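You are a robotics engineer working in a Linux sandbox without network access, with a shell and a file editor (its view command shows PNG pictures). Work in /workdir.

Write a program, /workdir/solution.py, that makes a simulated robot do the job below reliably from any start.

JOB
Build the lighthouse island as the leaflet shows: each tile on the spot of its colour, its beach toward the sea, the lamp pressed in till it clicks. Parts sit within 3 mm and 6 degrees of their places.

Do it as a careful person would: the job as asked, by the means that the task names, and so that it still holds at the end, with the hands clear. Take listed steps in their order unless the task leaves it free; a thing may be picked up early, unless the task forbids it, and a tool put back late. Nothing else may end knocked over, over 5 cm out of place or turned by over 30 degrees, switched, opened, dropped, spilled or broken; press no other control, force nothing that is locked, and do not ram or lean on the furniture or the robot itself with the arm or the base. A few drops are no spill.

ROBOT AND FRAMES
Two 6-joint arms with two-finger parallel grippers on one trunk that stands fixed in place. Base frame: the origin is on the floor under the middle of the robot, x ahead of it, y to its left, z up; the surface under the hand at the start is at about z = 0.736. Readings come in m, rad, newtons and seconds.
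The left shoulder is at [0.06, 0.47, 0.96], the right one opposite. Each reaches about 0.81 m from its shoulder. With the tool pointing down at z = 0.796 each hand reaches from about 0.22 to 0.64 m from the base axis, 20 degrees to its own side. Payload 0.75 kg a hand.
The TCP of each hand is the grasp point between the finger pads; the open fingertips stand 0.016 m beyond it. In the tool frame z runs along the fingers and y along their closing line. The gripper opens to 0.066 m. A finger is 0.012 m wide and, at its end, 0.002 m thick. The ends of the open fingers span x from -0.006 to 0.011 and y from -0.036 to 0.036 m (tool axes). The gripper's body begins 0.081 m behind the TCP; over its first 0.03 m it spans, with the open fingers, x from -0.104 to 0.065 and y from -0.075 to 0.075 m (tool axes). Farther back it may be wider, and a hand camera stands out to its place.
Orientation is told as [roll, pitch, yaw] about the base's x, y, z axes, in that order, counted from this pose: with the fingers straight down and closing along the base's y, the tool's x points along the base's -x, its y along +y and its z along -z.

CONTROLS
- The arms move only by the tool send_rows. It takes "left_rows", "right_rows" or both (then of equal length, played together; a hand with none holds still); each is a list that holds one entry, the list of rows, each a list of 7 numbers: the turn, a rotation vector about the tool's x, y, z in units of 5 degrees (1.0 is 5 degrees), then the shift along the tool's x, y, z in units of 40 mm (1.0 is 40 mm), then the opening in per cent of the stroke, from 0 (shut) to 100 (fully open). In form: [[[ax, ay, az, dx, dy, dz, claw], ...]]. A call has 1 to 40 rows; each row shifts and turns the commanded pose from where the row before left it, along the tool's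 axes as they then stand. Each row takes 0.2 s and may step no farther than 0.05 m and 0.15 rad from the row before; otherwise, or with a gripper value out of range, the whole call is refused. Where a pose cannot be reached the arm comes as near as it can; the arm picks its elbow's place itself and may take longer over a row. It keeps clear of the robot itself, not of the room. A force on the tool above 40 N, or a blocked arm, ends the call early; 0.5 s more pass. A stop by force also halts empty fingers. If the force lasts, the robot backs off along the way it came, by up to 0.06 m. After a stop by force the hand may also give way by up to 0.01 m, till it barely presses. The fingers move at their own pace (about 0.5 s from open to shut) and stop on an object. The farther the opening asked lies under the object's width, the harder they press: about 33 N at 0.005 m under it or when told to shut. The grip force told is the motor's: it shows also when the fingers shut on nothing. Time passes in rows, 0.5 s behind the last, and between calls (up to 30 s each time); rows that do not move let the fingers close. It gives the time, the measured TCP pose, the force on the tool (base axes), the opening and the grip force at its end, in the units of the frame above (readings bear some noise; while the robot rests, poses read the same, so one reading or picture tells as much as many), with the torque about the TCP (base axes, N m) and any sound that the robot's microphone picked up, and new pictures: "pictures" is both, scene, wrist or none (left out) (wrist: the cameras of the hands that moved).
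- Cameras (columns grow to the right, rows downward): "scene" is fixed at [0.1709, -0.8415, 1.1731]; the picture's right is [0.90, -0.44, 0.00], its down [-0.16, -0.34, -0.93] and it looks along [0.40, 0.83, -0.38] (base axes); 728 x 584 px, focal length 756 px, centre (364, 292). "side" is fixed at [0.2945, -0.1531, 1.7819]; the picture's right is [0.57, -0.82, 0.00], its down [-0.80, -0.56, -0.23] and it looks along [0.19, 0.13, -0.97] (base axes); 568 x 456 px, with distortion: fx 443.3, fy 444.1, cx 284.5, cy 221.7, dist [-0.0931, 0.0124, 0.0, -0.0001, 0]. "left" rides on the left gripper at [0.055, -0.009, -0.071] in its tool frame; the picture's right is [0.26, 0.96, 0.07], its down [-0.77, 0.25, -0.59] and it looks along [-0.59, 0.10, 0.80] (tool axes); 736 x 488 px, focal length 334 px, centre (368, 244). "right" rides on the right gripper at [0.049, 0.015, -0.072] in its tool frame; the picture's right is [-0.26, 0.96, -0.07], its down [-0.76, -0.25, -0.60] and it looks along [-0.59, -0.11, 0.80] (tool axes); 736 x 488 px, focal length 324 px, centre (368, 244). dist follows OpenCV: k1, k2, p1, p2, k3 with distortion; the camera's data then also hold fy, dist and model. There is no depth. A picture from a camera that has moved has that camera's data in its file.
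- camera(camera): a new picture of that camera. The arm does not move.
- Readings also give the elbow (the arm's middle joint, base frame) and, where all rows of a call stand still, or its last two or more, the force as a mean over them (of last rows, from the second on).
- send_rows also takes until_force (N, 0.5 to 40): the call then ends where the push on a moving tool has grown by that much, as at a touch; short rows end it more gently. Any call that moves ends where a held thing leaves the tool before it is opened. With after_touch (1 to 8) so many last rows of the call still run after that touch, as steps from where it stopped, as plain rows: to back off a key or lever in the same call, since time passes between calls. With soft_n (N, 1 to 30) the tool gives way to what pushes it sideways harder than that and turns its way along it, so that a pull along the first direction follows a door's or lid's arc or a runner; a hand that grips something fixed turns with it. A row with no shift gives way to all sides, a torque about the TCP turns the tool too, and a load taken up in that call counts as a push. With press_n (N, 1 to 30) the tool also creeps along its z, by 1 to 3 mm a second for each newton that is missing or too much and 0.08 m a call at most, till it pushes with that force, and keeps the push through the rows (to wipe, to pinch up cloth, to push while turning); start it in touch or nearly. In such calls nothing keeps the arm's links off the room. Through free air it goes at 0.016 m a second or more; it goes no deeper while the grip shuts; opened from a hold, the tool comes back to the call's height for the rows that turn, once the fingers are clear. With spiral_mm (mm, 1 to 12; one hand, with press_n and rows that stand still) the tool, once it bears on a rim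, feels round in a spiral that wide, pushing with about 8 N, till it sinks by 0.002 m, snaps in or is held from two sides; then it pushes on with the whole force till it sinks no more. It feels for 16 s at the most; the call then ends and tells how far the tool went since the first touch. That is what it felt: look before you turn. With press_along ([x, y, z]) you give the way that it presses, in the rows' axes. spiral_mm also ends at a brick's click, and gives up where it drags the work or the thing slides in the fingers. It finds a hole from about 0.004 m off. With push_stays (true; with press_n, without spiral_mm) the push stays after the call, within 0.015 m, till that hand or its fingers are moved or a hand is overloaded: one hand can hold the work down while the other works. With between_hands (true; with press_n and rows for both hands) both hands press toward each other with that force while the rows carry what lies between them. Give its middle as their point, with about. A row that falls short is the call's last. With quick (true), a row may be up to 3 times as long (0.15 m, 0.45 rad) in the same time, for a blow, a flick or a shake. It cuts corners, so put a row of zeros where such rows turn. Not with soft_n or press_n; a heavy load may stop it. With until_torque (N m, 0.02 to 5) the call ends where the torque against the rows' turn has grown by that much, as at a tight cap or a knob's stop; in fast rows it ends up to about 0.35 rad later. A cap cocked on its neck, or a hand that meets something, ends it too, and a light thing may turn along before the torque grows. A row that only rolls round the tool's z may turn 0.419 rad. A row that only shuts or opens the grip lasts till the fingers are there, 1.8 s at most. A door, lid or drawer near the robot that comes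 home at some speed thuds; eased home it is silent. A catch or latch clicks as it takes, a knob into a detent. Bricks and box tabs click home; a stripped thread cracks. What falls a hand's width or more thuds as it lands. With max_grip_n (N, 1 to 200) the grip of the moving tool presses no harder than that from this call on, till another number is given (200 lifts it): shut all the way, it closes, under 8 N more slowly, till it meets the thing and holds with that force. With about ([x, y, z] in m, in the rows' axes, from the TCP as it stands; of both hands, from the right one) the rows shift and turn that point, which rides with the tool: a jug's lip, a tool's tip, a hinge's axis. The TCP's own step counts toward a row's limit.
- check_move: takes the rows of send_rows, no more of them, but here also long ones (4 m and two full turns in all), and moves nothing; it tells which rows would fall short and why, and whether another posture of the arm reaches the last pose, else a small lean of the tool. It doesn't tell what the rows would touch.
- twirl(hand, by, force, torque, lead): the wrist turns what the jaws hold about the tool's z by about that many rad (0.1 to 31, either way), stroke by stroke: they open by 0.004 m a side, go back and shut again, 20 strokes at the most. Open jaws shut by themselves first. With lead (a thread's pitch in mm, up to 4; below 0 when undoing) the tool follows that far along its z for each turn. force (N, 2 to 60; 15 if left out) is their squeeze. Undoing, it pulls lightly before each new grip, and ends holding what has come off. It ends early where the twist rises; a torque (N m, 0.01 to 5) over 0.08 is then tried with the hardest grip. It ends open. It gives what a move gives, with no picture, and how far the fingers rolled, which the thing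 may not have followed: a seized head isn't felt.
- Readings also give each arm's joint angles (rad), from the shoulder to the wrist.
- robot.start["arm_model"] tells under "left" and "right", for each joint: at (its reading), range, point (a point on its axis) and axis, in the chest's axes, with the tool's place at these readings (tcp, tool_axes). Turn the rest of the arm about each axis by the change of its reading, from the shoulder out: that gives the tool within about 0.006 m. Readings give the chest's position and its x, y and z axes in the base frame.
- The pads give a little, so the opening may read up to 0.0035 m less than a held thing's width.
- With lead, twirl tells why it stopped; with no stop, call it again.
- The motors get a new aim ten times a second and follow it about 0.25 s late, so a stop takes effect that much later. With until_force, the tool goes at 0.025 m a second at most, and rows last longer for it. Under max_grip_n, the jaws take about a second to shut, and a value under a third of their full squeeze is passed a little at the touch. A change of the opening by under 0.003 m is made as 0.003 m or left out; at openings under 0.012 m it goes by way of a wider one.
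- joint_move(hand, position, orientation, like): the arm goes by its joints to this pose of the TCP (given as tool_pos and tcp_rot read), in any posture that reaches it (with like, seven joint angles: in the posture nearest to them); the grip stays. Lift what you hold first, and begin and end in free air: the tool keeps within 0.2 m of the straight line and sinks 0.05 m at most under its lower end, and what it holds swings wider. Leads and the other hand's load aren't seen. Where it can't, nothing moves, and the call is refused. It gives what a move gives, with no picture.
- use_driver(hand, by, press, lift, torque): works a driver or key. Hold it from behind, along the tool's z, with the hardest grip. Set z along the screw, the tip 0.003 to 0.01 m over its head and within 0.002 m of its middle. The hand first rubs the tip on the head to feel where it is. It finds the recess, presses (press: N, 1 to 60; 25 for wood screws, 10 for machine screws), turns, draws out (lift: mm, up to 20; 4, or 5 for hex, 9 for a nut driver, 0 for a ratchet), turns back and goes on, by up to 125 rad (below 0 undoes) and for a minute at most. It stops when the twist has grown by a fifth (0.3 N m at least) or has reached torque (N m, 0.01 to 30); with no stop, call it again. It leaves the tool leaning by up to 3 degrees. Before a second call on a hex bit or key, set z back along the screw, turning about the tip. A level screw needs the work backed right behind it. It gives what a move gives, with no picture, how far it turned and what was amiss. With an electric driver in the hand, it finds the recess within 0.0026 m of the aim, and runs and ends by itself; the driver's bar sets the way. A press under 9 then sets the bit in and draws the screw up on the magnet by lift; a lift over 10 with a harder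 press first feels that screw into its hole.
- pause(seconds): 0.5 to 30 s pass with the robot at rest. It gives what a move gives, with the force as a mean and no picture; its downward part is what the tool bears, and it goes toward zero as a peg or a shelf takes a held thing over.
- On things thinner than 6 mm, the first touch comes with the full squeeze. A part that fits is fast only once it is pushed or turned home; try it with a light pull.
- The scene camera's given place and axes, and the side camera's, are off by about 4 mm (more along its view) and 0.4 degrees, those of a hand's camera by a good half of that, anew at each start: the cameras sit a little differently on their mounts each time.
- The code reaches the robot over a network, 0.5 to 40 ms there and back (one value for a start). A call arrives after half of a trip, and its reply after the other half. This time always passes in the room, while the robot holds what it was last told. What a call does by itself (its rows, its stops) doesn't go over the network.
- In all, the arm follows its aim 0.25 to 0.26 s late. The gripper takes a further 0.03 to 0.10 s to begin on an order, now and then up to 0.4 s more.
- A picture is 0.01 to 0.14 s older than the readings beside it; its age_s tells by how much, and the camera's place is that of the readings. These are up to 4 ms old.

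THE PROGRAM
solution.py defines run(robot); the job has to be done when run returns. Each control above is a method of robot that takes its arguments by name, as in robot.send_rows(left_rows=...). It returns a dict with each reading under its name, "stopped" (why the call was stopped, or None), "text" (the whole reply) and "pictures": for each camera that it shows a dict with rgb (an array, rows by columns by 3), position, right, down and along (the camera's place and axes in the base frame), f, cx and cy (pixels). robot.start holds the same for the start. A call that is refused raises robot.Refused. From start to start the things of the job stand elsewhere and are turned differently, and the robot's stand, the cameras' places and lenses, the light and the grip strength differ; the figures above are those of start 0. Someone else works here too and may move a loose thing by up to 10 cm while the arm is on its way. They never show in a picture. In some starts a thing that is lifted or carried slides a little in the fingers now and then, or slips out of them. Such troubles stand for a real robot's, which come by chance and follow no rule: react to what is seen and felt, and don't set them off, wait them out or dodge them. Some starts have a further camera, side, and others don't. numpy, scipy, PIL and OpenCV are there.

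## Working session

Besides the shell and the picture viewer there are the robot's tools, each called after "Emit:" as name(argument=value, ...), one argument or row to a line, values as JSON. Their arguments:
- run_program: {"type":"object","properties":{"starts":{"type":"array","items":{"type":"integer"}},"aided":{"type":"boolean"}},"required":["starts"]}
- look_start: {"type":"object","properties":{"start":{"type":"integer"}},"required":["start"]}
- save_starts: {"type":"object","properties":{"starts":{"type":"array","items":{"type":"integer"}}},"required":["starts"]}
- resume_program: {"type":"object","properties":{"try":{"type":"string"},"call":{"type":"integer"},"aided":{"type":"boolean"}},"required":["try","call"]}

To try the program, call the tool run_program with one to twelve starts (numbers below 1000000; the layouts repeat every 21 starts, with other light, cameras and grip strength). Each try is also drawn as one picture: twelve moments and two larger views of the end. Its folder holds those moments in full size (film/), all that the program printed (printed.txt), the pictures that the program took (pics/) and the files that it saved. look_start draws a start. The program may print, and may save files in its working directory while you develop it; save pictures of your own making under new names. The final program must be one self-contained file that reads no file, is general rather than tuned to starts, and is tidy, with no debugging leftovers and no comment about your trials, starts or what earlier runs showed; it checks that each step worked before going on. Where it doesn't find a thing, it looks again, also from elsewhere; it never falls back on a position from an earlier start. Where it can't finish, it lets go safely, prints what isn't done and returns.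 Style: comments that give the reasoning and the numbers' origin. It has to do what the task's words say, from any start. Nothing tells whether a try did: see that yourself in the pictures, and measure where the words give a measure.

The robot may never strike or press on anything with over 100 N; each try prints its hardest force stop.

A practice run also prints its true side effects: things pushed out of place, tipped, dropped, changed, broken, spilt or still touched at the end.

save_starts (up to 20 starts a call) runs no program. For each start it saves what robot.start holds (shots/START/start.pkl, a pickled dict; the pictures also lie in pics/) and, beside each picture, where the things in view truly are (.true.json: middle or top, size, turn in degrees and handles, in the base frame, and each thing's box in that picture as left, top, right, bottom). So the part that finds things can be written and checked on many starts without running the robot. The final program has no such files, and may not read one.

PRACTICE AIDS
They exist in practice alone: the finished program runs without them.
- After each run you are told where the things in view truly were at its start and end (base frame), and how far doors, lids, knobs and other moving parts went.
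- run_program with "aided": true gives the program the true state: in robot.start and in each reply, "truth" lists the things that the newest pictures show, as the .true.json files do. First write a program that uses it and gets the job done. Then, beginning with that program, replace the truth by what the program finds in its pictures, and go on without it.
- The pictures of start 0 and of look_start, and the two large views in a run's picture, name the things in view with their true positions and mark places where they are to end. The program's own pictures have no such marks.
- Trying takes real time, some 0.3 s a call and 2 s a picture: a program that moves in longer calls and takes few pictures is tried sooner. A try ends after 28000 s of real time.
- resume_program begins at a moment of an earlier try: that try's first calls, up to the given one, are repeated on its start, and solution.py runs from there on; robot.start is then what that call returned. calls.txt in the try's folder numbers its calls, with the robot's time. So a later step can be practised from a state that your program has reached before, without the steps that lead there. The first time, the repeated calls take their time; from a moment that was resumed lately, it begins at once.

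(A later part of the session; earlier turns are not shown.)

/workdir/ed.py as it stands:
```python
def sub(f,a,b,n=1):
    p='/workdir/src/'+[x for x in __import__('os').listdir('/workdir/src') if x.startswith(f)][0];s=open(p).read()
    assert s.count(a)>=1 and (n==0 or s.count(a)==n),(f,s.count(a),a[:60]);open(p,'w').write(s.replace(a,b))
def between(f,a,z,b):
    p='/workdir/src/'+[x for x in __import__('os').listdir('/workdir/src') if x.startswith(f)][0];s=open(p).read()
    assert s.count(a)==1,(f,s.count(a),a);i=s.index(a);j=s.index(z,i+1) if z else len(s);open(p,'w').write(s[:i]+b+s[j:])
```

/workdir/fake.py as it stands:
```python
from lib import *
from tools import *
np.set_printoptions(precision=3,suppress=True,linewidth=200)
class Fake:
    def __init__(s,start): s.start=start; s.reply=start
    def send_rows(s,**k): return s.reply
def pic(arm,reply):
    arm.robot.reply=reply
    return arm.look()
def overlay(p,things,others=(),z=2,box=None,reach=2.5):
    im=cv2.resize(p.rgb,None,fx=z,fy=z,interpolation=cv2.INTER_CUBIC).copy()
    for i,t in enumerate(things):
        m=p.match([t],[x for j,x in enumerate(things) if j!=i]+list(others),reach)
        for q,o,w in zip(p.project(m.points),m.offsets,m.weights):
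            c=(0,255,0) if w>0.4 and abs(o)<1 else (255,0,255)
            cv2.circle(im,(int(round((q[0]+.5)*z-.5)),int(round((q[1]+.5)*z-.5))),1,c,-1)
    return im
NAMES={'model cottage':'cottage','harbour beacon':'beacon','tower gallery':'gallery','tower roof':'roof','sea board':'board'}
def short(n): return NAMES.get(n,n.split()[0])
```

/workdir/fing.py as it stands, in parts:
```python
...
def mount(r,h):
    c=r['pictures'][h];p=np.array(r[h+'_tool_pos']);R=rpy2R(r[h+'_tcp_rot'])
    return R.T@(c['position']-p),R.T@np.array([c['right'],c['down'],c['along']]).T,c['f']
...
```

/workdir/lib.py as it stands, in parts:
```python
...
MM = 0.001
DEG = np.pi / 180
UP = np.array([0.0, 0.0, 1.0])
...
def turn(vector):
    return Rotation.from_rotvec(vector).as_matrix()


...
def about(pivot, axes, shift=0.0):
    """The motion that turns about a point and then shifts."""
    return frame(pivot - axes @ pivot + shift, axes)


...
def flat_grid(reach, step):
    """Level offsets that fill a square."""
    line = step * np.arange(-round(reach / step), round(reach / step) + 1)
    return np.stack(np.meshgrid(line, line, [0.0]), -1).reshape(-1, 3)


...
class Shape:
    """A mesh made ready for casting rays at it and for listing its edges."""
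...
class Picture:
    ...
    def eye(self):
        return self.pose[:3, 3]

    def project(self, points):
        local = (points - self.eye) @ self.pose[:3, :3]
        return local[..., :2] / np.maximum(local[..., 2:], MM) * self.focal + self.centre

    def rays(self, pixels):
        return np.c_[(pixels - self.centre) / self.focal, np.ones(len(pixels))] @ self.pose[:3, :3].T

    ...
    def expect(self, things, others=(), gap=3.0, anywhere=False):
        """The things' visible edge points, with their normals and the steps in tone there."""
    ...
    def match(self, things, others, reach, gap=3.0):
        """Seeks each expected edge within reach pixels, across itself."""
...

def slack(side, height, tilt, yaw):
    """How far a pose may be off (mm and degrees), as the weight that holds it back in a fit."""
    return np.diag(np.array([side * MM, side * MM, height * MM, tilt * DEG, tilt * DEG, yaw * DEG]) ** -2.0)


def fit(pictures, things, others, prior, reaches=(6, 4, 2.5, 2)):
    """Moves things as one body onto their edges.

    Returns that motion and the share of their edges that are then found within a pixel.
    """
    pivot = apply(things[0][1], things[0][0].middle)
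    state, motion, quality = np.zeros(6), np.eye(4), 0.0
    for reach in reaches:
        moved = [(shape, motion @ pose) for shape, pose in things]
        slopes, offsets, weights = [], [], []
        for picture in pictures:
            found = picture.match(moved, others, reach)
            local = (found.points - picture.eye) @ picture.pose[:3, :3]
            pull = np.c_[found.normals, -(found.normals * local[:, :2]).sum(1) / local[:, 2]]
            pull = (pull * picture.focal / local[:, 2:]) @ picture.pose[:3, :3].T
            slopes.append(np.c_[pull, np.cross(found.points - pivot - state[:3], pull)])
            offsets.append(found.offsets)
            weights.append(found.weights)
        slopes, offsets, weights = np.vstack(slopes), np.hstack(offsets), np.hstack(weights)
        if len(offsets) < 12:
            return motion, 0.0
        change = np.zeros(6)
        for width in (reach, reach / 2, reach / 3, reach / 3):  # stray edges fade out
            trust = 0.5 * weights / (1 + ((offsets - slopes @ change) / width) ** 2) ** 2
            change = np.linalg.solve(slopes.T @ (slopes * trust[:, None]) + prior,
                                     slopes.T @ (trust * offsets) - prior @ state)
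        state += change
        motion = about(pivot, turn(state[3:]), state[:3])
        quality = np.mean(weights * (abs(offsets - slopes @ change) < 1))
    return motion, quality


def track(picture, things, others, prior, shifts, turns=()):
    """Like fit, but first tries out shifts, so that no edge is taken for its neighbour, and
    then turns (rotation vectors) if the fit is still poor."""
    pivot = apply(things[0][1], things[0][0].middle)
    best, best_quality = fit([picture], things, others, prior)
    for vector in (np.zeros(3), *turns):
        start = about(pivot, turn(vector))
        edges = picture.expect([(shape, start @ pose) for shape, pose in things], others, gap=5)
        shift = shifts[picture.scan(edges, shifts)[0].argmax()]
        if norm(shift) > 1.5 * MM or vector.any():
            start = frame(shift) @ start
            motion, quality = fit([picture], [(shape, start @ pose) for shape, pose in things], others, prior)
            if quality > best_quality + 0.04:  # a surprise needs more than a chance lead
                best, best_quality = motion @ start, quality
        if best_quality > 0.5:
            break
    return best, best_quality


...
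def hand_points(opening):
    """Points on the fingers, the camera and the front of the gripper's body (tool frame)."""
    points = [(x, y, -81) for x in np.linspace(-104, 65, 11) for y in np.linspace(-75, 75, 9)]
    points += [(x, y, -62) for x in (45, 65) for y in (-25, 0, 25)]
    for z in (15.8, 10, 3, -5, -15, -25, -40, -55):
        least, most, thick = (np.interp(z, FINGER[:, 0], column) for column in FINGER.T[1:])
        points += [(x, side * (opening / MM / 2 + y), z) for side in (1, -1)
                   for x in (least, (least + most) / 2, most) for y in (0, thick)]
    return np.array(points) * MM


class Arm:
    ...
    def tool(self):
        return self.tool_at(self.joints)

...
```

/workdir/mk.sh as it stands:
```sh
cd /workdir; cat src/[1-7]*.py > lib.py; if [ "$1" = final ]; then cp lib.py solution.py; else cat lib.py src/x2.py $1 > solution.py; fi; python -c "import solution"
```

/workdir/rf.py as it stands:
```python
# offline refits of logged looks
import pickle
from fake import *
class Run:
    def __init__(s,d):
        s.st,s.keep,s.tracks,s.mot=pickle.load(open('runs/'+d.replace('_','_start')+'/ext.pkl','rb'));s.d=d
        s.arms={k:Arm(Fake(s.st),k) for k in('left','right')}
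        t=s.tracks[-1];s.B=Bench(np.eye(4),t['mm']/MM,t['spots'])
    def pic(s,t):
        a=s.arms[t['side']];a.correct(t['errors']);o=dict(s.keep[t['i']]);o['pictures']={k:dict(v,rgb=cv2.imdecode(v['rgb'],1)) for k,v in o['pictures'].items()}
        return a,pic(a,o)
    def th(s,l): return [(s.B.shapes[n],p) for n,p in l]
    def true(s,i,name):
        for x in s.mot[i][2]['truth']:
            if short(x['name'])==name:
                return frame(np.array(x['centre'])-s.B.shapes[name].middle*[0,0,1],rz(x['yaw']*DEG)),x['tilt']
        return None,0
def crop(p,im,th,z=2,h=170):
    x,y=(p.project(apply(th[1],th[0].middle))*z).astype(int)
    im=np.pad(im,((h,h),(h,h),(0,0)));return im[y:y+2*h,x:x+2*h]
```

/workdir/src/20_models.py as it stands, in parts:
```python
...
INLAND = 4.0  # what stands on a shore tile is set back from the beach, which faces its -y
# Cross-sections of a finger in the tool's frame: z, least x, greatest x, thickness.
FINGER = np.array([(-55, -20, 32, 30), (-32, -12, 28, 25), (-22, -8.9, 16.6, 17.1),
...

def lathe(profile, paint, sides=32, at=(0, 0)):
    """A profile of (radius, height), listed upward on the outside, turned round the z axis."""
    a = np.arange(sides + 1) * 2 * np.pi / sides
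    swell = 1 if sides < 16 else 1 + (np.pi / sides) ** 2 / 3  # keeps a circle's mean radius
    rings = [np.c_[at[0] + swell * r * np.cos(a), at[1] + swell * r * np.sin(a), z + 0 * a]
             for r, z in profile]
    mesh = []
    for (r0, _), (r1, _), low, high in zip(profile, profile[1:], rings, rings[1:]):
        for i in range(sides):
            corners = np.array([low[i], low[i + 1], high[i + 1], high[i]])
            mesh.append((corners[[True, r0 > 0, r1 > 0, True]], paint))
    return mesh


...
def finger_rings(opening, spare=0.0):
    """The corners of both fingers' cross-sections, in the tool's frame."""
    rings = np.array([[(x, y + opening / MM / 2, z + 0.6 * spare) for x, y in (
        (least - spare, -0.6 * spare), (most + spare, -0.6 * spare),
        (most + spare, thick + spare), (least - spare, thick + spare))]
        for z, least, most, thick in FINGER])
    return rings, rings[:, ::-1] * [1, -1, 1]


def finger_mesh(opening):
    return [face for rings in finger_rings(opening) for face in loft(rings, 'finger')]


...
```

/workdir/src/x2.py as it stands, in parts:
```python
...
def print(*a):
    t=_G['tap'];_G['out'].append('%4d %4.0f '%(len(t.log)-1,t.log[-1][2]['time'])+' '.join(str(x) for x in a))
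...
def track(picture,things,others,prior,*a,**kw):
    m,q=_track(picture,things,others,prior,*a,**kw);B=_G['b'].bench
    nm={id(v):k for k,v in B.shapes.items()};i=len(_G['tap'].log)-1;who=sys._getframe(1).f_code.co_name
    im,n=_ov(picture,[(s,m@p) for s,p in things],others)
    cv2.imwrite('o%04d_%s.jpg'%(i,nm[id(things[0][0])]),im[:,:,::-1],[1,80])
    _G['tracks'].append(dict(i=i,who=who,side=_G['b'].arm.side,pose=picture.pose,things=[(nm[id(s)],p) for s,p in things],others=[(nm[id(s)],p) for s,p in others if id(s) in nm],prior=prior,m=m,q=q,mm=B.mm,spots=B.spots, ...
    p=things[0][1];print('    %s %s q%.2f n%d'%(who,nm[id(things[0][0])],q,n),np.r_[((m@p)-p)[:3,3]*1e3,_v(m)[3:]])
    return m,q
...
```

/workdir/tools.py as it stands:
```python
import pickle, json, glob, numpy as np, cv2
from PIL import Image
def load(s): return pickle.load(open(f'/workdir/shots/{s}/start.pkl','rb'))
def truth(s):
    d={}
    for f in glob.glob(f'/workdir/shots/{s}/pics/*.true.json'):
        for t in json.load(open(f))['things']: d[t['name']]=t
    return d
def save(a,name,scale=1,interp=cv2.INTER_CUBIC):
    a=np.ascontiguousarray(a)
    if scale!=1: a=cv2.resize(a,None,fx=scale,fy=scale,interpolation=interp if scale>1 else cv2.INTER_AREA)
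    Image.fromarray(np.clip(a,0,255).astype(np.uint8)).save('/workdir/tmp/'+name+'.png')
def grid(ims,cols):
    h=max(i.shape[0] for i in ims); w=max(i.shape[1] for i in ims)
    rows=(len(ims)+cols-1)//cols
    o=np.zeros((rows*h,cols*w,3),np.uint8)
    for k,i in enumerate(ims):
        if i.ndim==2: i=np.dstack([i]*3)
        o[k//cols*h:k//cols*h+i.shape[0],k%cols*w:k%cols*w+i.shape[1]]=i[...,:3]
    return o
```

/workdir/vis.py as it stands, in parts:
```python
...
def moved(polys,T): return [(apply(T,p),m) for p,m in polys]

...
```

View /workdir/tmp/a.png

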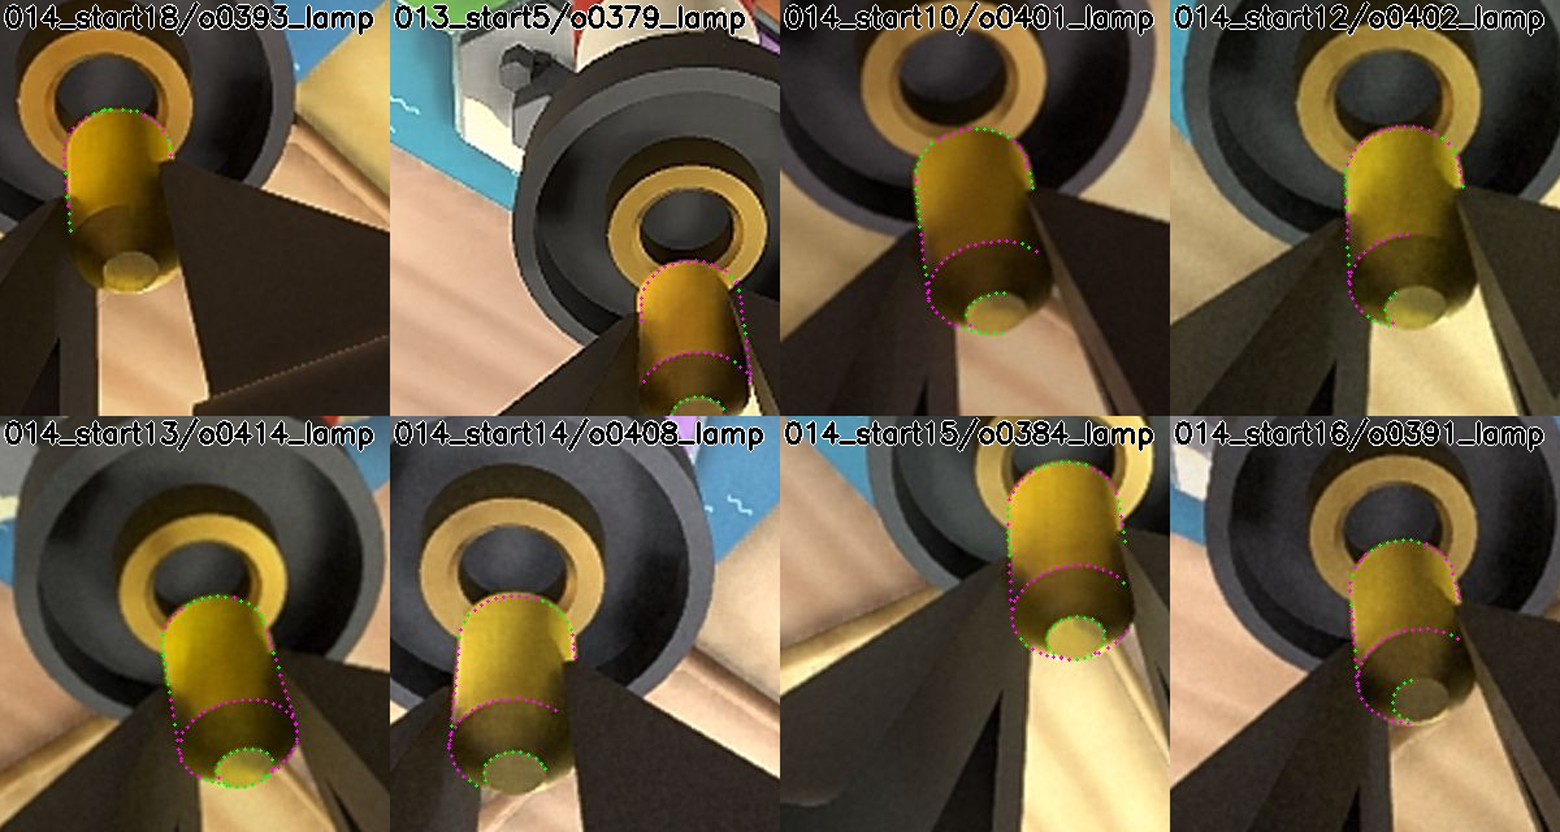

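```bash
cd /workdir && sed -n '/BEGIN red/,/PLACED red/p' runs/014_start19/dbg.txt | cut -c1-170 | head -24; python - <<'E'
from rf import *
r=Run('014_19')
for i in range(300,306):
    o=r.mot[i][2]
    for x in o.get('truth') or []:
        if short(x['name'])=='red': print(i,o['time'],x['centre'],x['yaw'],x['tilt'],o['right_tool_pos'],o['right_grip_width'],o['right_grasp_force'],len(r.mot[i][1]['right_rows'][0]))
r=Run('014_15')
print(r.mot[210][2]['text'][:1500])
E
awk '$1>=203 && $1<=216' runs/014_start15/dbg.txt | cut -c1-150
```

```text
 294  591 BEGIN red
 297  602     see_part red q0.74 n310 [-0.4  0.3  0.5 -0.1 -0.   1.9]
 299  605     see_part red q0.71 n409 [-0.1 -0.2 -0.3 -0.1  0.1  1.1]
 300  606     poise 1 [ 0.3 -0.4  1.1  1.4  0.3] -> [0.1 0.4 0.  0.  0.5]
 301  608     shut 38.3
 301  608   picked cost 0.06 w40.7 tilt25  [-0.1  0.4 -0.   0.5 -0.3 -0.3]
 303  612 !! {'stopped': 'stopped in row 6 (right hand): the held thing left the tool; the commanded pose is now the measured one', 'stopped in row 6 (right hand)': 'the 
 303  612 setback: the right arm stopped: stopped in row 6 (right hand): the held thing left the tool; the commanded pose is now the measured one
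 304  613   SEARCH ['red']
 315  637 BEGIN red
 318  643     see_part red q0.78 n300 [-0.1 -0.2  0.7 -0.1  0.  -1.1]
 320  646     see_part red q0.72 n391 [-0.1  0.2 -0.2 -0.   0.1  0.1]
 322  649     poise 2 [-0.9  0.6  6.8  0.1  1.1] -> [0.5 0.4 1.3 0.3 0.3]
 323  650     shut 38.6
 323  650   picked cost 0.06 w40.7 tilt25  [-0.2  0.1 -1.1  0.2  0.3  0.3]
 326  661     see_held red q0.56 n402 [-1.  -0.1 -2.9 -0.5  1.6  0. ]
 326  661     see_island board q0.63 n645 [-0.   0.5  0.9 -0.2  0.1  0. ]
 330  667     poise 3 [-0.8  0.8  6.8  0.3  0.2] -> [-0.  -0.4  1.7  0.3  0.2]
 331  668     sink 4.7 [-0.3  1.5 -3.6  0.1  0.7] lead [-2  8  2  9  1  1] F [ 0.4 -0.6  3.3] w38.0
 333  671     press 4.0 [-2.   2.  -9.   0.1  1. ] lead [ -5  15   1  10   1 -12] F [-3.6  1.8  5.6] w38.0
 334  672     press 4.0 [-1.8  2.3 -9.   0.3  1.3] lead [-3 16  2  4  3 -9] F [-8.   1.1  4.2] w38.0
 338  678     see_island board q0.64 n628 [ 0.1 -0.1  0.8 -0.   0.  -0.1]
 338  678     see_part red q0.71 n321 [-0.2  0.5 -0.2  1.5  0.8 -0. ]
 338  678   seat red True [ -1.5   0.7   0.7  -0.4  -0.1 -30.2]
300 606.0 [0.589, -0.302, 0.779] 0.0 0 [0.5885, -0.3021, 0.7934] 0.0522 0.1 3
301 607.5 [0.589, -0.302, 0.779] 0.0 0 [0.5887, -0.3018, 0.7934] 0.0383 27.6 4
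302 609.4 [0.587, -0.302, 0.792] 0.0 1 [0.5869, -0.302, 0.8057] 0.0383 27.4 7
303 611.5 [0.587, -0.302, 0.779] 0.0 0 [0.586, -0.3031, 0.8832] 0.0 19.2 40
304 612.6 [0.587, -0.302, 0.779] 0.0 0 [0.586, -0.3031, 0.8832] 0.0 19.1 3
305 615.8 [0.587, -0.302, 0.779] 0.0 0 [0.5314, -0.2296, 0.9296] 0.0 19.1 13
time: 467.9
left_tool_pos: [0.2565, 0.0516, 0.8126]
left_tcp_rot: [-0.016, -0.639, -0.179]
left_wrist_force: [0.0, -1.4, 2.2]
left_moment: [0.15, -0.03, 0.09]
left_grip_width: 0.021
left_grasp_force: 32.9
left_joint angles: [1.37, 0.508, 0.0, 1.887, -0.972, 0.724, 1.932]
left_elbow: [0.0992, 0.2759, 1.193]
left hand out of reach, approached as far as the arm can: row 25 (row 25: the arm would meet the robot's body; short by 0.004 m and 0.0 rad)
right_tool_pos: [0.3598, -0.3973, 1.0205]
right_tcp_rot: [0.022, 0.004, -0.005]
right_wrist_force: [0.4, 0.9, -3.9]
right_moment: [0.09, -0.2, -0.03]
right_grip_width: 0.066
right_grasp_force: 0.1
right_joint angles: [0.223, -0.159, 0.0, 1.881, 0.024, 1.417, 0.225]
right_elbow: [0.0711, -0.4671, 1.2658]
left joints allow a turn about the tool's z of: [0.0, -0.524]
chest position: [-0.0, 0.0, 0.9602]
chest axes: [[1.0, 0.0, 0.0], [0.0, 1.0, 0.0], [0.0, 0.0, 1.0]]
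 204  455     see_part heath q0.73 n541 [-0.4  0.   0.1 -0.  -0.   0.2]
 207  459     poise 3 [ 1.3 -1.3 -2.6  0.1  0.3] -> [0.  0.2 0.1 0.1 0.2]
 208  460     shut 21.0
 208  460   picked cost 0.99 w22.7 tilt35  [ 0.4 -0.8 -0.6 -0.4  0.1  0.3]
 210  468 !! {'left hand out of reach, approached as far as the arm can': "row 25 (row 25: the arm would meet the robot's body; short by 0.004 m and 0
 210  468 setback: the left arm stopped: left hand out of reach, approached as far as the arm can
 215  479     press 4.0 [155.7 108.   -0.1  27.2   0.8] lead [ -1   0  -1 -31   4  18] F [ 0.2 -0.6  8.6] w20.5
```

```bash
cd /workdir && cat dist.py; python dist.py runs/01[2-4]_* | cut -c1-200; cat rp.py; cat fake.py
```

```text
# true disturbances in aided runs: things that jump while no hand is near, and slides in the hand
import sys,pickle,numpy as np
from fake import *
np.set_printoptions(precision=0)
for d in sys.argv[1:]:
    mot=pickle.load(open(d+'/ext.pkl','rb'))[3];last={};rel={}
    for i,(n,k,o) in enumerate(mot):
        T={s:frame(o[s+'_tool_pos'],Rotation.from_euler('xyz',o[s+'_tcp_rot']).as_matrix()@DOWN) for s in('left','right')}
        for x in o.get('truth',[]):
            nm=short(x['name']);c=np.array(x['centre']);s=min(T,key=lambda s:norm(T[s][:3,3]-c));dd=norm(T[s][:3,3]-c)
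            held=dd<.045 and o[s+'_grasp_force']>8 and nm!='board'
            r=apply(inv(T[s]),c)
            if held: rel[nm]=i,r
            if nm in last and o[s+'_grasp_force']<8 and (norm(c-last[nm][0])>.004 or abs(x['tilt']-last[nm][2])>4): print(d[5:],i,nm,'moved',(c-last[nm][0])*1e3,'yaw',x['yaw']-last[nm][1],'tilt',x['tilt'],'hand at %.2f'%dd)
            last[nm]=c,x['yaw'],x['tilt']
013_start5 395 slim moved [ 4. -3.  0.] yaw -1.0 tilt 0 hand at 0.08
013_start5 395 gallery moved [ 5. -3. -1.] yaw 0.0 tilt 0 hand at 0.06
013_start6 49 board moved [-69. -37.   0.] yaw 4.0 tilt 0 hand at 0.08
013_start6 125 harbour moved [ 0. -1. -2.] yaw 0.0 tilt 0 hand at 0.02
013_start8 322 wide moved [51.  8.  0.] yaw 0.0 tilt 0 hand at 0.07
014_start10 226 garden moved [ 4. -3.  0.] yaw 1.0 tilt 0 hand at 0.02
014_start11 52 board moved [40. -4.  0.] yaw -1.0 tilt 0 hand at 0.12
014_start13 159 forest moved [-15. -86.   0.] yaw 3.0 tilt 0 hand at 0.10
014_start13 216 harbour moved [ 4. -1.  0.] yaw 0.0 tilt 0 hand at 0.02
014_start17 85 garden moved [43. 38.  0.] yaw -2.0 tilt 0 hand at 0.11
014_start17 476 lantern moved [-2. -2. -2.] yaw 0.0 tilt 0 hand at 0.01
014_start18 193 field moved [-44. -51.   0.] yaw 0.0 tilt 0 hand at 0.09
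# replays a logged run's replies through the present code (smoke test / state capture)
import pickle,sys,cv2,numpy as np
class Out(Exception): pass
class Replay:
    class Refused(Exception): pass
    def __init__(s,d,stop=None):
        s.st,s.keep,s.tracks,s.mot=pickle.load(open('/workdir/runs/'+d.replace('_','_start')+'/ext.pkl','rb'));s.i=0;s.stop=stop
        s.start=s.dec(s.st)
    def dec(s,o): return dict(o,pictures={k:dict(v,rgb=cv2.imdecode(v['rgb'],1)) for k,v in (o.get('pictures') or {}).items()})
    def __getattr__(s,n):
        def f(**k):
            s.i+=1
            if k.get('pictures'):
                while s.i<len(s.mot) and s.i not in s.keep: s.i+=1
            elif s.i in s.keep: s.i-=1
            if s.i>=min(len(s.mot),s.stop or 1e9): raise Out()
            return s.dec(s.keep[s.i]) if k.get('pictures') else s.mot[s.i][2]
        return f
if __name__=='__main__':
    import os,solution;os.makedirs('/workdir/tmp/rp',exist_ok=True);os.chdir('/workdir/tmp/rp')
    solution.run(Replay(sys.argv[1],int(sys.argv[2]) if len(sys.argv)>2 else None))
from lib import *
from tools import *
np.set_printoptions(precision=3,suppress=True,linewidth=200)
class Fake:
    def __init__(s,start): s.start=start; s.reply=start
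    def send_rows(s,**k): return s.reply
def pic(arm,reply):
    arm.robot.reply=reply
    return arm.look()
def overlay(p,things,others=(),z=2,box=None,reach=2.5):
    im=cv2.resize(p.rgb,None,fx=z,fy=z,interpolation=cv2.INTER_CUBIC).copy()
    for i,t in enumerate(things):
        m=p.match([t],[x for j,x in enumerate(things) if j!=i]+list(others),reach)
        for q,o,w in zip(p.project(m.points),m.offsets,m.weights):
            c=(0,255,0) if w>0.4 and abs(o)<1 else (255,0,255)
            cv2.circle(im,(int(round((q[0]+.5)*z-.5)),int(round((q[1]+.5)*z-.5))),1,c,-1)
    return im
NAMES={'model cottage':'cottage','harbour beacon':'beacon','tower gallery':'gallery','tower roof':'roof','sea board':'board'}
def short(n): return NAMES.get(n,n.split()[0])
```

```bash
cd /workdir && export OMP_NUM_THREADS=1 && cat > t1.py <<'E'
from rf import *
r=Run('014_18')
t=[t for t in r.tracks if t['who']=='see_held' and t['things'][0][0]=='lamp'][0]
a,p=r.pic(t);p.free[:]=1
th=r.th(t['things']);f=(Shape(finger_mesh(a.opening+1.5*MM)),a.tool);oth=[f]+r.th(t['others'])
print(a.mount[:3,3]*1e3,a.opening,len(p.expect(th,oth)[0]),len(p.expect(th,[])[0]))
print((inv(a.tool)@th[0][1]).round(4));print((inv(a.tool)@t['m']@th[0][1]).round(4))
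ims=[crop(p,overlay(p,th,oth,4),th[0],4,300),crop(p,overlay(p,th,[],4),th[0],4,300),crop(p,overlay(p,[(th[0][0],t['m']@th[0][1])],[],4),th[0],4,300),crop(p,overlay(p,[f],[],4),th[0],4,300)]
print(fit([p],th,oth,t['prior'])[1])
save(grid(ims,4),'a',0.7)
E
python t1.py
```

```text
[ 48.969  18.678 -72.736] 0.0116 40 102
[[-0.634  0.753 -0.175  0.006]
 [ 0.765  0.644  0.002 -0.   ]
 [ 0.115 -0.133 -0.985  0.029]
 [ 0.     0.     0.     1.   ]]
[[-0.615  0.732 -0.293  0.007]
 [ 0.765  0.644  0.004 -0.   ]
 [ 0.192 -0.222 -0.956  0.029]
 [ 0.     0.     0.     1.   ]]
0.33259058
```

View /workdir/tmp/a.png

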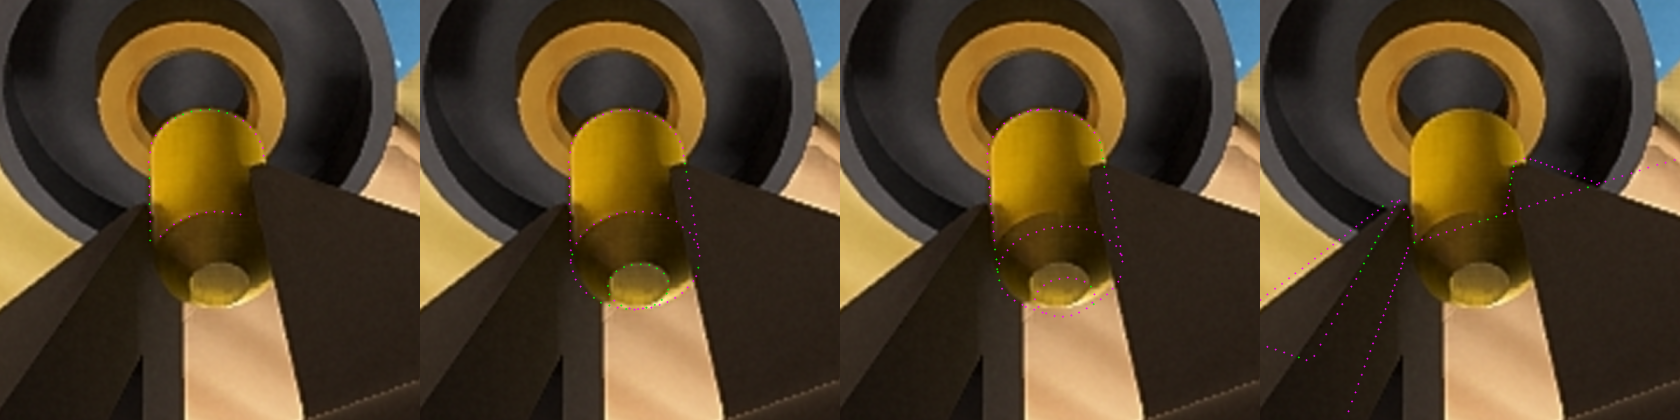

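```bash
cd /workdir && export OMP_NUM_THREADS=1 && cat > t1.py <<'E'
from rf import *
ims=[]
for run,nm in (('014_18','lamp'),('014_18','beacon'),('014_10','garden'),('014_12','lamp')):
    r=Run(run)
    t=[t for t in r.tracks if t['who']=='see_held' and t['things'][0][0]==nm][0]
    a,p=r.pic(t);p.pose=a.mount;im=(255*(p.rgb/255.)**.6).astype('u1')
    print(a.mount[:3,3]*1e3)
    for back,col in ((0,(255,0,0)),(4,(0,255,0)),(7,(0,0,255))):
        for rings in finger_rings(a.opening+1.5*MM):
            rings=rings.copy();s=np.sign(rings[0,0,1]);inner=abs(rings[0,:,1])<abs(rings[0,:,1]).min()+.1
            rings[0,inner,1]+=s*back
            for sec in zip(rings,rings[1:]):
                cv2.polylines(im,[cv2.convexHull(p.project(np.vstack(sec)*MM).astype(np.int32))],True,col,1)
    ims.append(im)
save(grid(ims,2),'a',1)
E
python t1.py
```

```text
[ 48.969  18.678 -72.736]
[ 44.777 -19.704 -70.019]
[ 47.659 -11.219 -71.255]
[ 46.474  11.92  -73.8  ]
```

View /workdir/tmp/a.png

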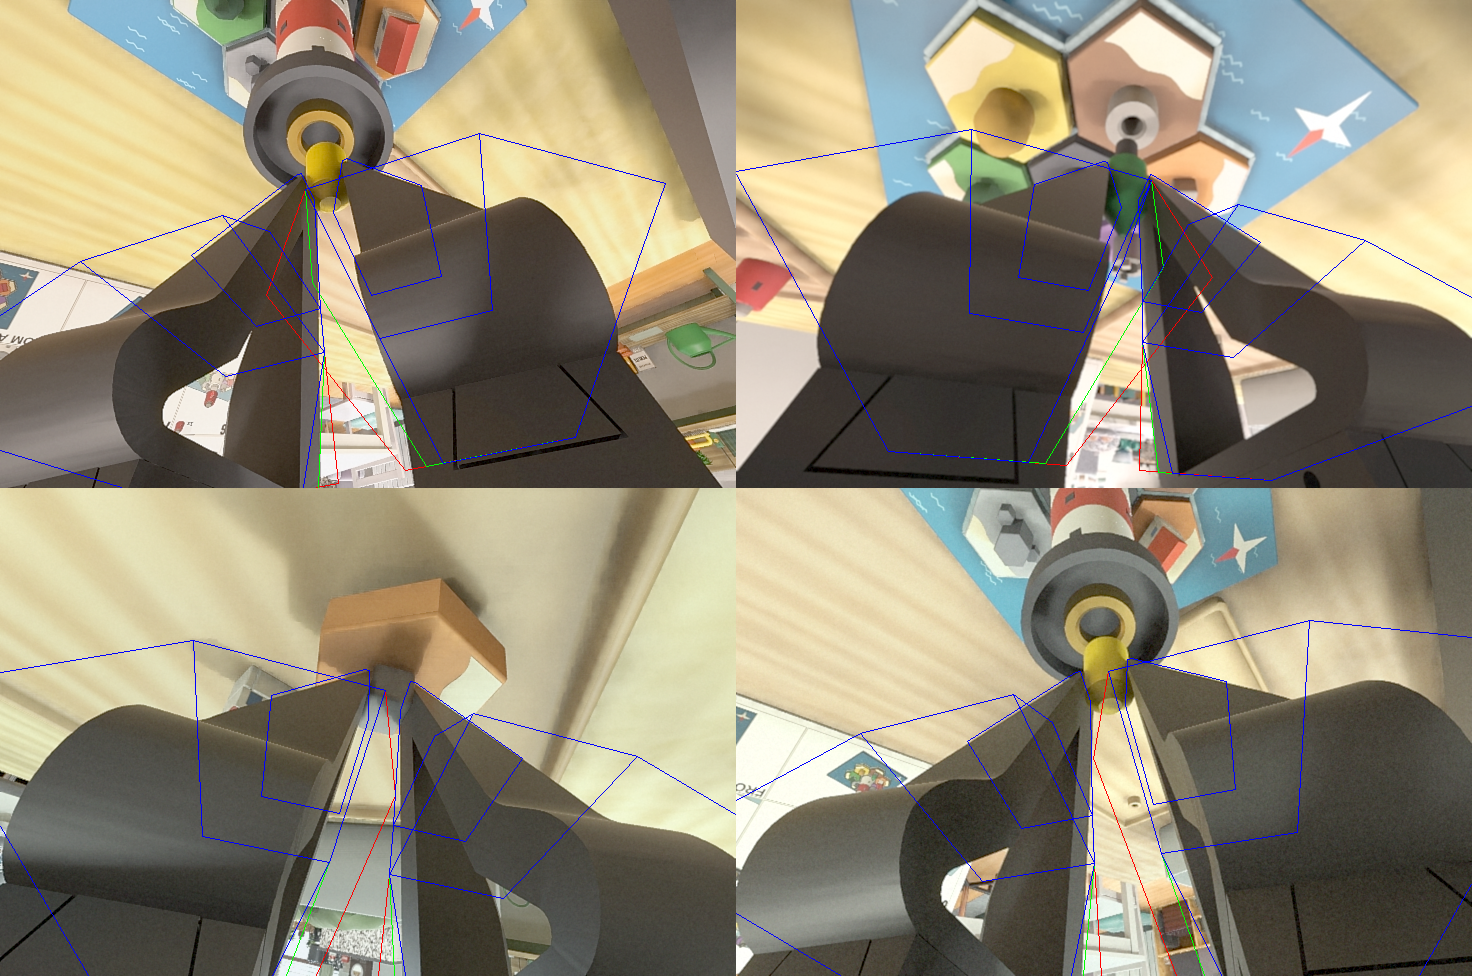

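```bash
cd /workdir && export OMP_NUM_THREADS=1 && cat > t1.py <<'E'
from rf import *
import lib
ims=[]
for run,nm,px in (('014_18','lamp',[(355,256),(530,197),(395,393),(415,487)]),('014_18','beacon',[(373,245),(185,192),(335,395),(333,487)]),('014_10','garden',[(335,275),(130,215),(300,400),(270,487)]),('014_12','lamp',[(442,240),(622,190),(475,380),(505,487)])):
    r=Run(run)
    t=[t for t in r.tracks if t['who']=='see_held' and t['things'][0][0]==nm][0]
    a,p=r.pic(t);p.pose=a.mount;im=(255*(p.rgb/255.)**.6).astype('u1')
    R=p.rays(np.array(px,float));y=-a.sign*(a.opening+1.5*MM)/2
    P=p.eye+R*((y-p.eye[1])/R[:,1])[:,None];print((P*1e3).round(1)[[0,2,3]].tolist(),[((p.eye+R[k]*(z*MM-p.eye[2])/R[k,2])*1e3).round(1).tolist() for k in (0,1) for z in (-32,-38)])
    lib.FINGER=np.array([(-55, -20, 26, 30), (-38, -14, 26, 24), (-22, -8.9, 16.6, 17.1), (15.8, -1.3, 8.8, 1.3)])
    for sp,col in ((0,(0,255,0)),(2.5,(0,0,255))):
        for rings in finger_rings(a.opening+1.5*MM,sp):
            for sec in zip(rings,rings[1:]):
                cv2.polylines(im,[cv2.convexHull(p.project(np.vstack(sec)*MM).astype(np.int32))],True,col,1)
    ims.append(im)
save(grid(ims,2),'a',.8)
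E
python t1.py
```

```text
[[3.4, 6.5, -20.7], [-21.2, 6.6, -40.3], [-27.8, 6.5, -55.9]] [[13.3, 9.2, -32.0], [18.6, 10.6, -38.0], [15.1, 38.5, -32.0], [20.1, 35.6, -38.0]]
[[8.2, -7.2, -23.8], [-21.2, -7.2, -42.1], [-16.5, -7.2, -58.7]] [[14.6, -9.5, -32.0], [19.4, -11.1, -38.0], [16.5, -39.3, -32.0], [21.0, -36.2, -38.0]]
[[-116.0, -6.2, 118.2], [-538.2, -6.2, 252.7], [423.0, -6.2, -192.0]] [[13.7, -10.2, -32.0], [18.9, -10.3, -38.0], [15.9, -40.7, -32.0], [20.7, -36.2, -38.0]]
[[110.3, 6.8, -163.2], [137.0, 6.8, -131.4], [133.7, 6.8, -104.3]] [[16.6, 14.3, -32.0], [20.9, 14.0, -38.0], [18.4, 38.4, -32.0], [22.4, 34.6, -38.0]]
```

View /workdir/tmp/a.png

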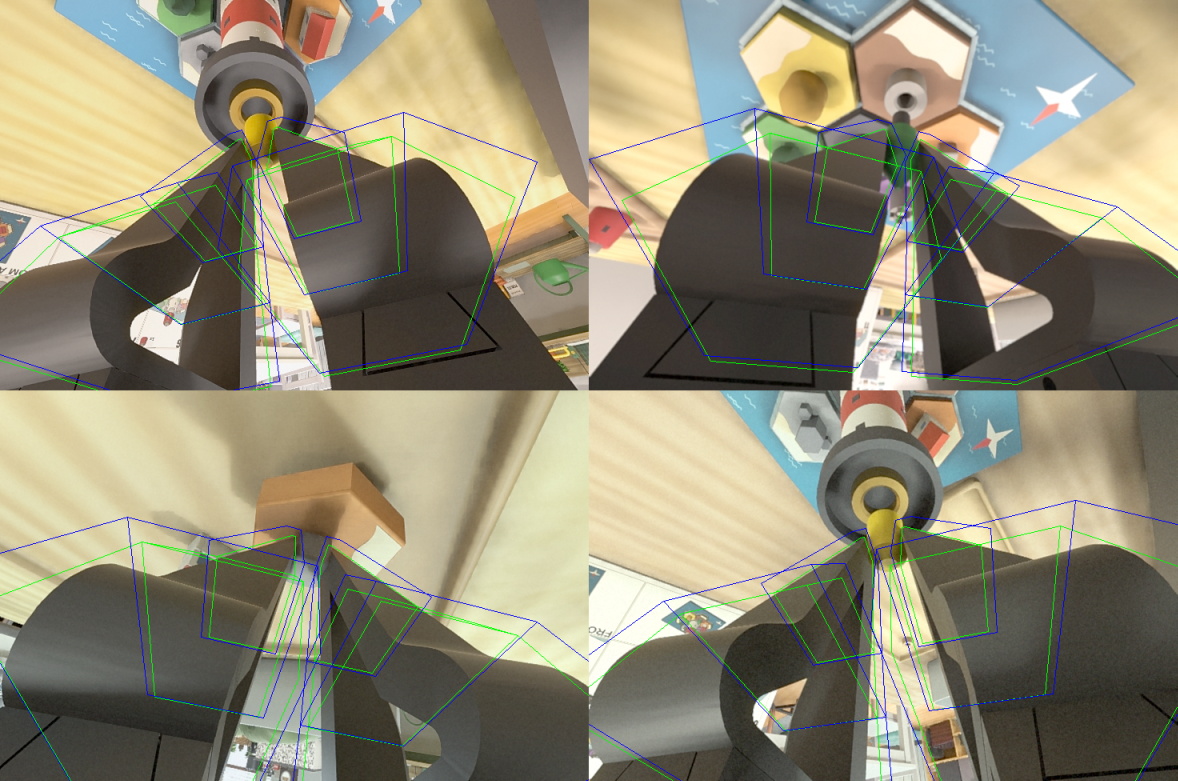

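```bash
cd /workdir && export OMP_NUM_THREADS=1 && cp -r src src_v3 && python - <<'E'
from ed import *
between('20',"# Cross-sections of a finger","def lathe",'''# Cross-sections of a finger in the tool's frame: z, the span in x, and in y from the pad on.
FINGER = np.array([(-55, -20, 24, 3.5, 30), (-38, -14, 21, 3, 29), (-22, -8.9, 16.6, 0, 17.1),
                   (15.8, -1.3, 8.8, 0, 1.3)])


''')
sub('20','''        (least - spare, -0.6 * spare), (most + spare, -0.6 * spare),
        (most + spare, thick + spare), (least - spare, thick + spare))]
        for z, least, most, thick in FINGER])''','''        (least - spare, inner - 0.6 * spare), (most + spare, inner - 0.6 * spare),
        (most + spare, outer + spare), (least - spare, outer + spare))]
        for z, least, most, inner, outer in FINGER])''')
sub('40','least, most, thick = (np','least, most, inner, outer = (np')
sub('40','for y in (0, thick)]','for y in (inner, outer)]')
E
cat ed.py; sh mk.sh; sed -i '/lib.FINGER=/d' t1.py; python t1.py >/dev/null; grep -n -A4 "Cross-sec" src/20_models.py
```

```text
def sub(f,a,b,n=1):
    p='/workdir/src/'+[x for x in __import__('os').listdir('/workdir/src') if x.startswith(f)][0];s=open(p).read()
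    assert s.count(a)>=1 and (n==0 or s.count(a)==n),(f,s.count(a),a[:60]);open(p,'w').write(s.replace(a,b))
def between(f,a,z,b):
    p='/workdir/src/'+[x for x in __import__('os').listdir('/workdir/src') if x.startswith(f)][0];s=open(p).read()
    assert s.count(a)==1,(f,s.count(a),a);i=s.index(a);j=s.index(z,i+1) if z else len(s);open(p,'w').write(s[:i]+b+s[j:])
21:# Cross-sections of a finger in the tool's frame: z, the span in x, and in y from the pad on.
22-FINGER = np.array([(-55, -20, 24, 3.5, 30), (-38, -14, 21, 3, 29), (-22, -8.9, 16.6, 0, 17.1),
23-                   (15.8, -1.3, 8.8, 0, 1.3)])
24-
25-
```

View /workdir/tmp/a.png

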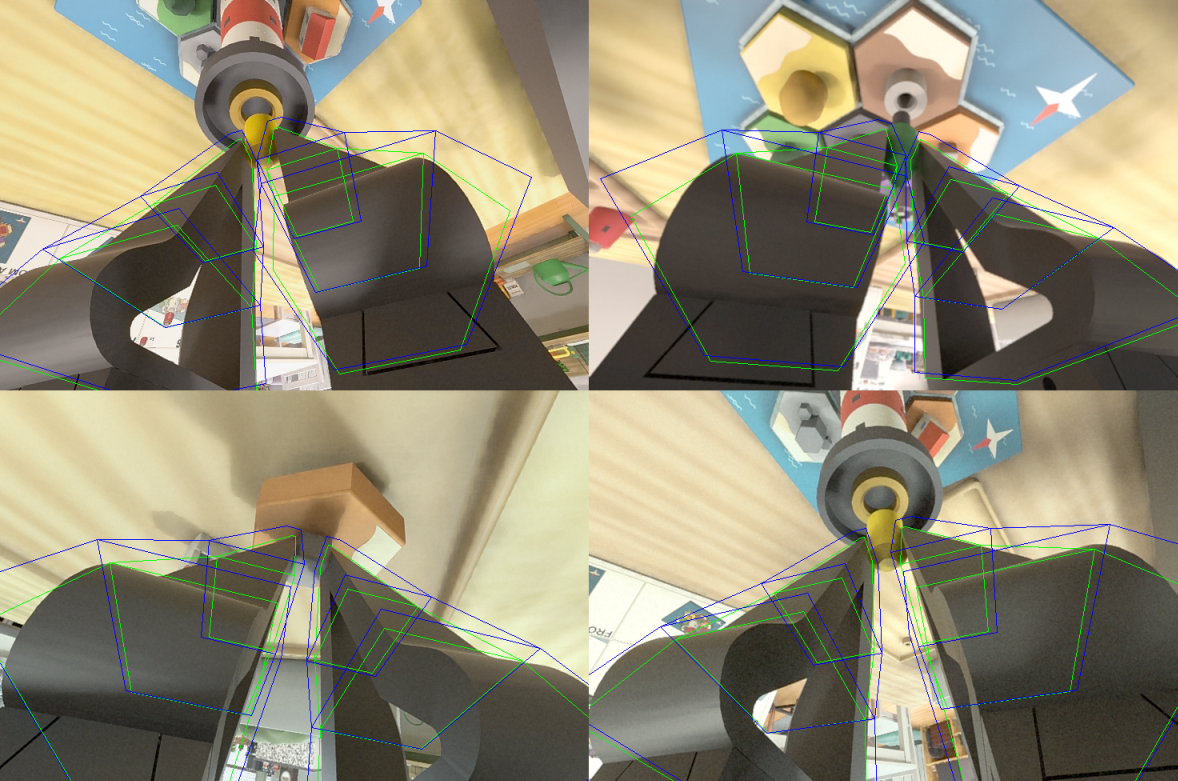

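```bash
cd /workdir && export OMP_NUM_THREADS=1 && python - <<'E'
from ed import *
sub('30','''def fit(pictures, things, others, prior, reaches=(6, 4, 2.5, 2)):
    """Moves things as one body onto their edges.

    Returns that motion and the share of their edges that are then found within a pixel.
    """''','''def fit(pictures, things, others, prior, reaches=(6, 4, 2.5, 2), due=0):
    """Moves things as one body onto their edges.

    Returns that motion and the share of their edge points then found within a pixel.  At least
    due points are counted, so that a pose gains nothing by hiding some.
    """''')
sub('30','quality = np.mean(weights * (abs(offsets - slopes @ change) < 1))','quality = weights @ (abs(offsets - slopes @ change) < 1) / max(len(weights), due)')
sub('30','''    best, best_quality = fit([picture], things, others, prior)
    for vector in (np.zeros(3), *turns):
        start = about(pivot, turn(vector))
        edges = picture.expect([(shape, start @ pose) for shape, pose in things], others, gap=5)
''','''    due = 0.9 * len(picture.expect(things, others)[0])
    best, best_quality = fit([picture], things, others, prior, due=due)
    for vector in (np.zeros(3), *turns):
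        start = about(pivot, turn(vector))
        edges = picture.expect(moved(things, start), others, gap=5)
''')
sub('30','fit([picture], [(shape, start @ pose) for shape, pose in things], others, prior)','fit([picture], moved(things, start), others, prior, due=due)')
sub('30','''        moved = [(shape, motion @ pose) for shape, pose in things]
''','')
sub('30','picture.match(moved, others, reach)','picture.match(moved(things, motion), others, reach)')
sub('30','''def slack(side''','''def moved(things, motion):
    return [(shape, motion @ pose) for shape, pose in things]


def slack(side''')
E
sh mk.sh; cat ev.py; cat > t2.py <<'E'
from rf import *
import glob,sys,lib
def held(r,t,shape=None):
    a,p=r.pic(t);p.free[:]=1;tool=a.tool
    th=r.th(t['things'])
    if shape: th=[(Shape(shape,t['mm']/MM),th[0][1])]
    oth=[(Shape(finger_mesh(a.opening+1.5*MM)),tool)]+r.th(t['others'])
    axes=tool[:3,[2,0,1]];turns=[g*DEG*ax for g in(-7,7,-15,15) for ax in(tool[:3,1],UP)]
    m,q=track(p,th,oth,t['prior'],flat_grid(10*MM,MM)@axes.T,turns)
    P=th[0][1];d=inv(tool)[:3,:3]@((m@P)-P)[:3,3]*1e3;w=inv(tool)[:3,:3]@Rotation.from_matrix(m[:3,:3]).as_rotvec()/DEG
    return 'q%.2f %4.1f %4.1f %4.1f sw%5.1f'%(q,*d,w[1]),crop(p,overlay(p,moved(th,m),oth,3),moved(th,m)[0],3,150)
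if __name__=='__main__':
  B=lathe([(0,0),(4.5,0),(6.5,2.6),(6.5,20.4),(6.0,21.2)],'lamp',20)+lathe([(6.0,21.2),(3,24)],'lamp',20)+lathe([(3,24),(0,24)],'glow',20)
  ims=[]
  for d in sorted(glob.glob('runs/01[34]_*')):
    r=Run(d[5:].replace('start',''))
    for t in r.tracks:
        if t['who']=='see_held' and t['things'][0][0]=='lamp':
            x=held(r,t,B);print(r.d,'old q%.2f'%t['q'],'|',held(r,t)[0],'|',x[0]);ims.append(x[1])
  save(grid(ims,6),'a',.85)
E
python t2.py
```

```text
# held part against board: seen vs true
from rf import *
import sys,lib
np.set_printoptions(precision=1)
def load_all(ds):
    out=[]
    for d in ds:
        R=Run(d)
        for k,t in enumerate(R.tracks[:-1]):
            u=R.tracks[k+1]
            if t['who']=='see_held' and u['i']==t['i'] and R.tracks[k-1]['who']=='see_part':
                a,p=R.pic(t);out.append((R,t,u,a.tool,p))
    return out
def err(R,t,u,tool,part,board):
    n=t['things'][0][0];tp,tl=R.true(t['i'],n);tb,_=R.true(t['i'],'board')
    if tp is None: return np.zeros(5)
    tb=spun(tb,np.pi*(tb[:3,0]@board[:3,0]<0))
    tb[:3,:3]=rz(yaw_of(board))
    x=board@inv(tb)@tp;mid=R.B.shapes[n].middle*[0,0,1]
    e=(apply(part,mid)-apply(x,mid))@rz(yaw_of(tool@frame(axes=DOWN)))*1e3
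    return np.r_[e,wrap(yaw_of(part)-yaw_of(x),np.pi/3 if n!='cottage' else np.pi)/DEG*(KINDS[n].period>0),tilt_of(inv(board)@part)/DEG-tl]
if __name__=='__main__':
    E=[]
    for R,t,u,tool,p in load_all(sys.argv[1:]):
        board=u['m']@u['things'][0][1];n,q=t['things'][0]
        e0=err(R,t,u,tool,q,board);e=err(R,t,u,tool,t['m']@q,board);E.append(np.r_[e0,e])
        print(R.d,t['i'],'%-7s q%.2f'%(n,t['q']),e0,e)
    print(np.mean(E,0),np.std(E,0))
013_0 old q0.43 | q0.45 -0.1 -0.2  0.1 sw  0.1 | q0.38 -0.1 -0.1 -0.0 sw -0.2
013_1 old q0.36 | q0.37  0.3 -0.1 -0.6 sw  0.6 | q0.42  0.3 -0.1 -0.3 sw  0.8
013_2 old q0.43 | q0.43 -0.0 -0.2 -0.2 sw -0.2 | q0.47 -0.1 -0.2 -0.0 sw -0.0
013_4 old q0.36 | q0.33 -0.1 -0.3 -0.2 sw  0.3 | q0.40 -0.6 -0.3  0.8 sw  0.4
013_5 old q0.27 | q0.25  0.1 -0.8 -1.1 sw  0.1 | q0.27  0.1 -0.7 -1.0 sw  0.0
013_6 old q0.32 | q0.36  0.1  0.0  0.1 sw  0.4 | q0.40  0.1  0.0  0.0 sw  0.4
013_8 old q0.46 | q0.45  0.6 -0.1 -0.2 sw  0.9 | q0.52  0.6 -0.1 -0.3 sw  0.7
013_9 old q0.34 | q0.33 -0.2  0.0  0.4 sw -0.4 | q0.39 -0.2  0.0  0.4 sw -0.2
014_10 old q0.38 | q0.40 -0.1 -0.0 -0.0 sw -0.2 | q0.46 -0.1 -0.0 -0.0 sw -0.2
014_12 old q0.30 | q0.34 -0.4  0.1  0.0 sw  0.2 | q0.41 -0.4  0.1  0.2 sw  0.5
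014_13 old q0.39 | q0.39  0.6 -0.0 -0.4 sw  1.1 | q0.45  0.6 -0.0 -0.3 sw  1.2
014_14 old q0.35 | q0.30 -0.3 -0.3  0.0 sw -0.7 | q0.32  0.1 -0.1 -0.1 sw -0.0
014_15 old q0.40 | q0.37 -0.0 -0.2  0.2 sw  0.4 | q0.40  0.0 -0.2  0.1 sw  0.3
014_16 old q0.27 | q0.30 -0.2 -0.0  0.0 sw  0.3 | q0.39 -0.4 -0.4  2.2 sw  3.1
014_17 old q0.48 | q0.45  0.4  0.2  1.2 sw -0.2 | q0.58 -0.5 -0.2  3.6 sw  1.4
014_18 old q0.43 | q0.44 -0.1  0.1  0.6 sw  0.3 | q0.53 -0.5 -0.2  1.8 sw  1.0
014_19 old q0.43 | q0.42 -0.2  0.2  0.2 sw  0.4 | q0.50 -0.2  0.2  0.4 sw  0.6
```

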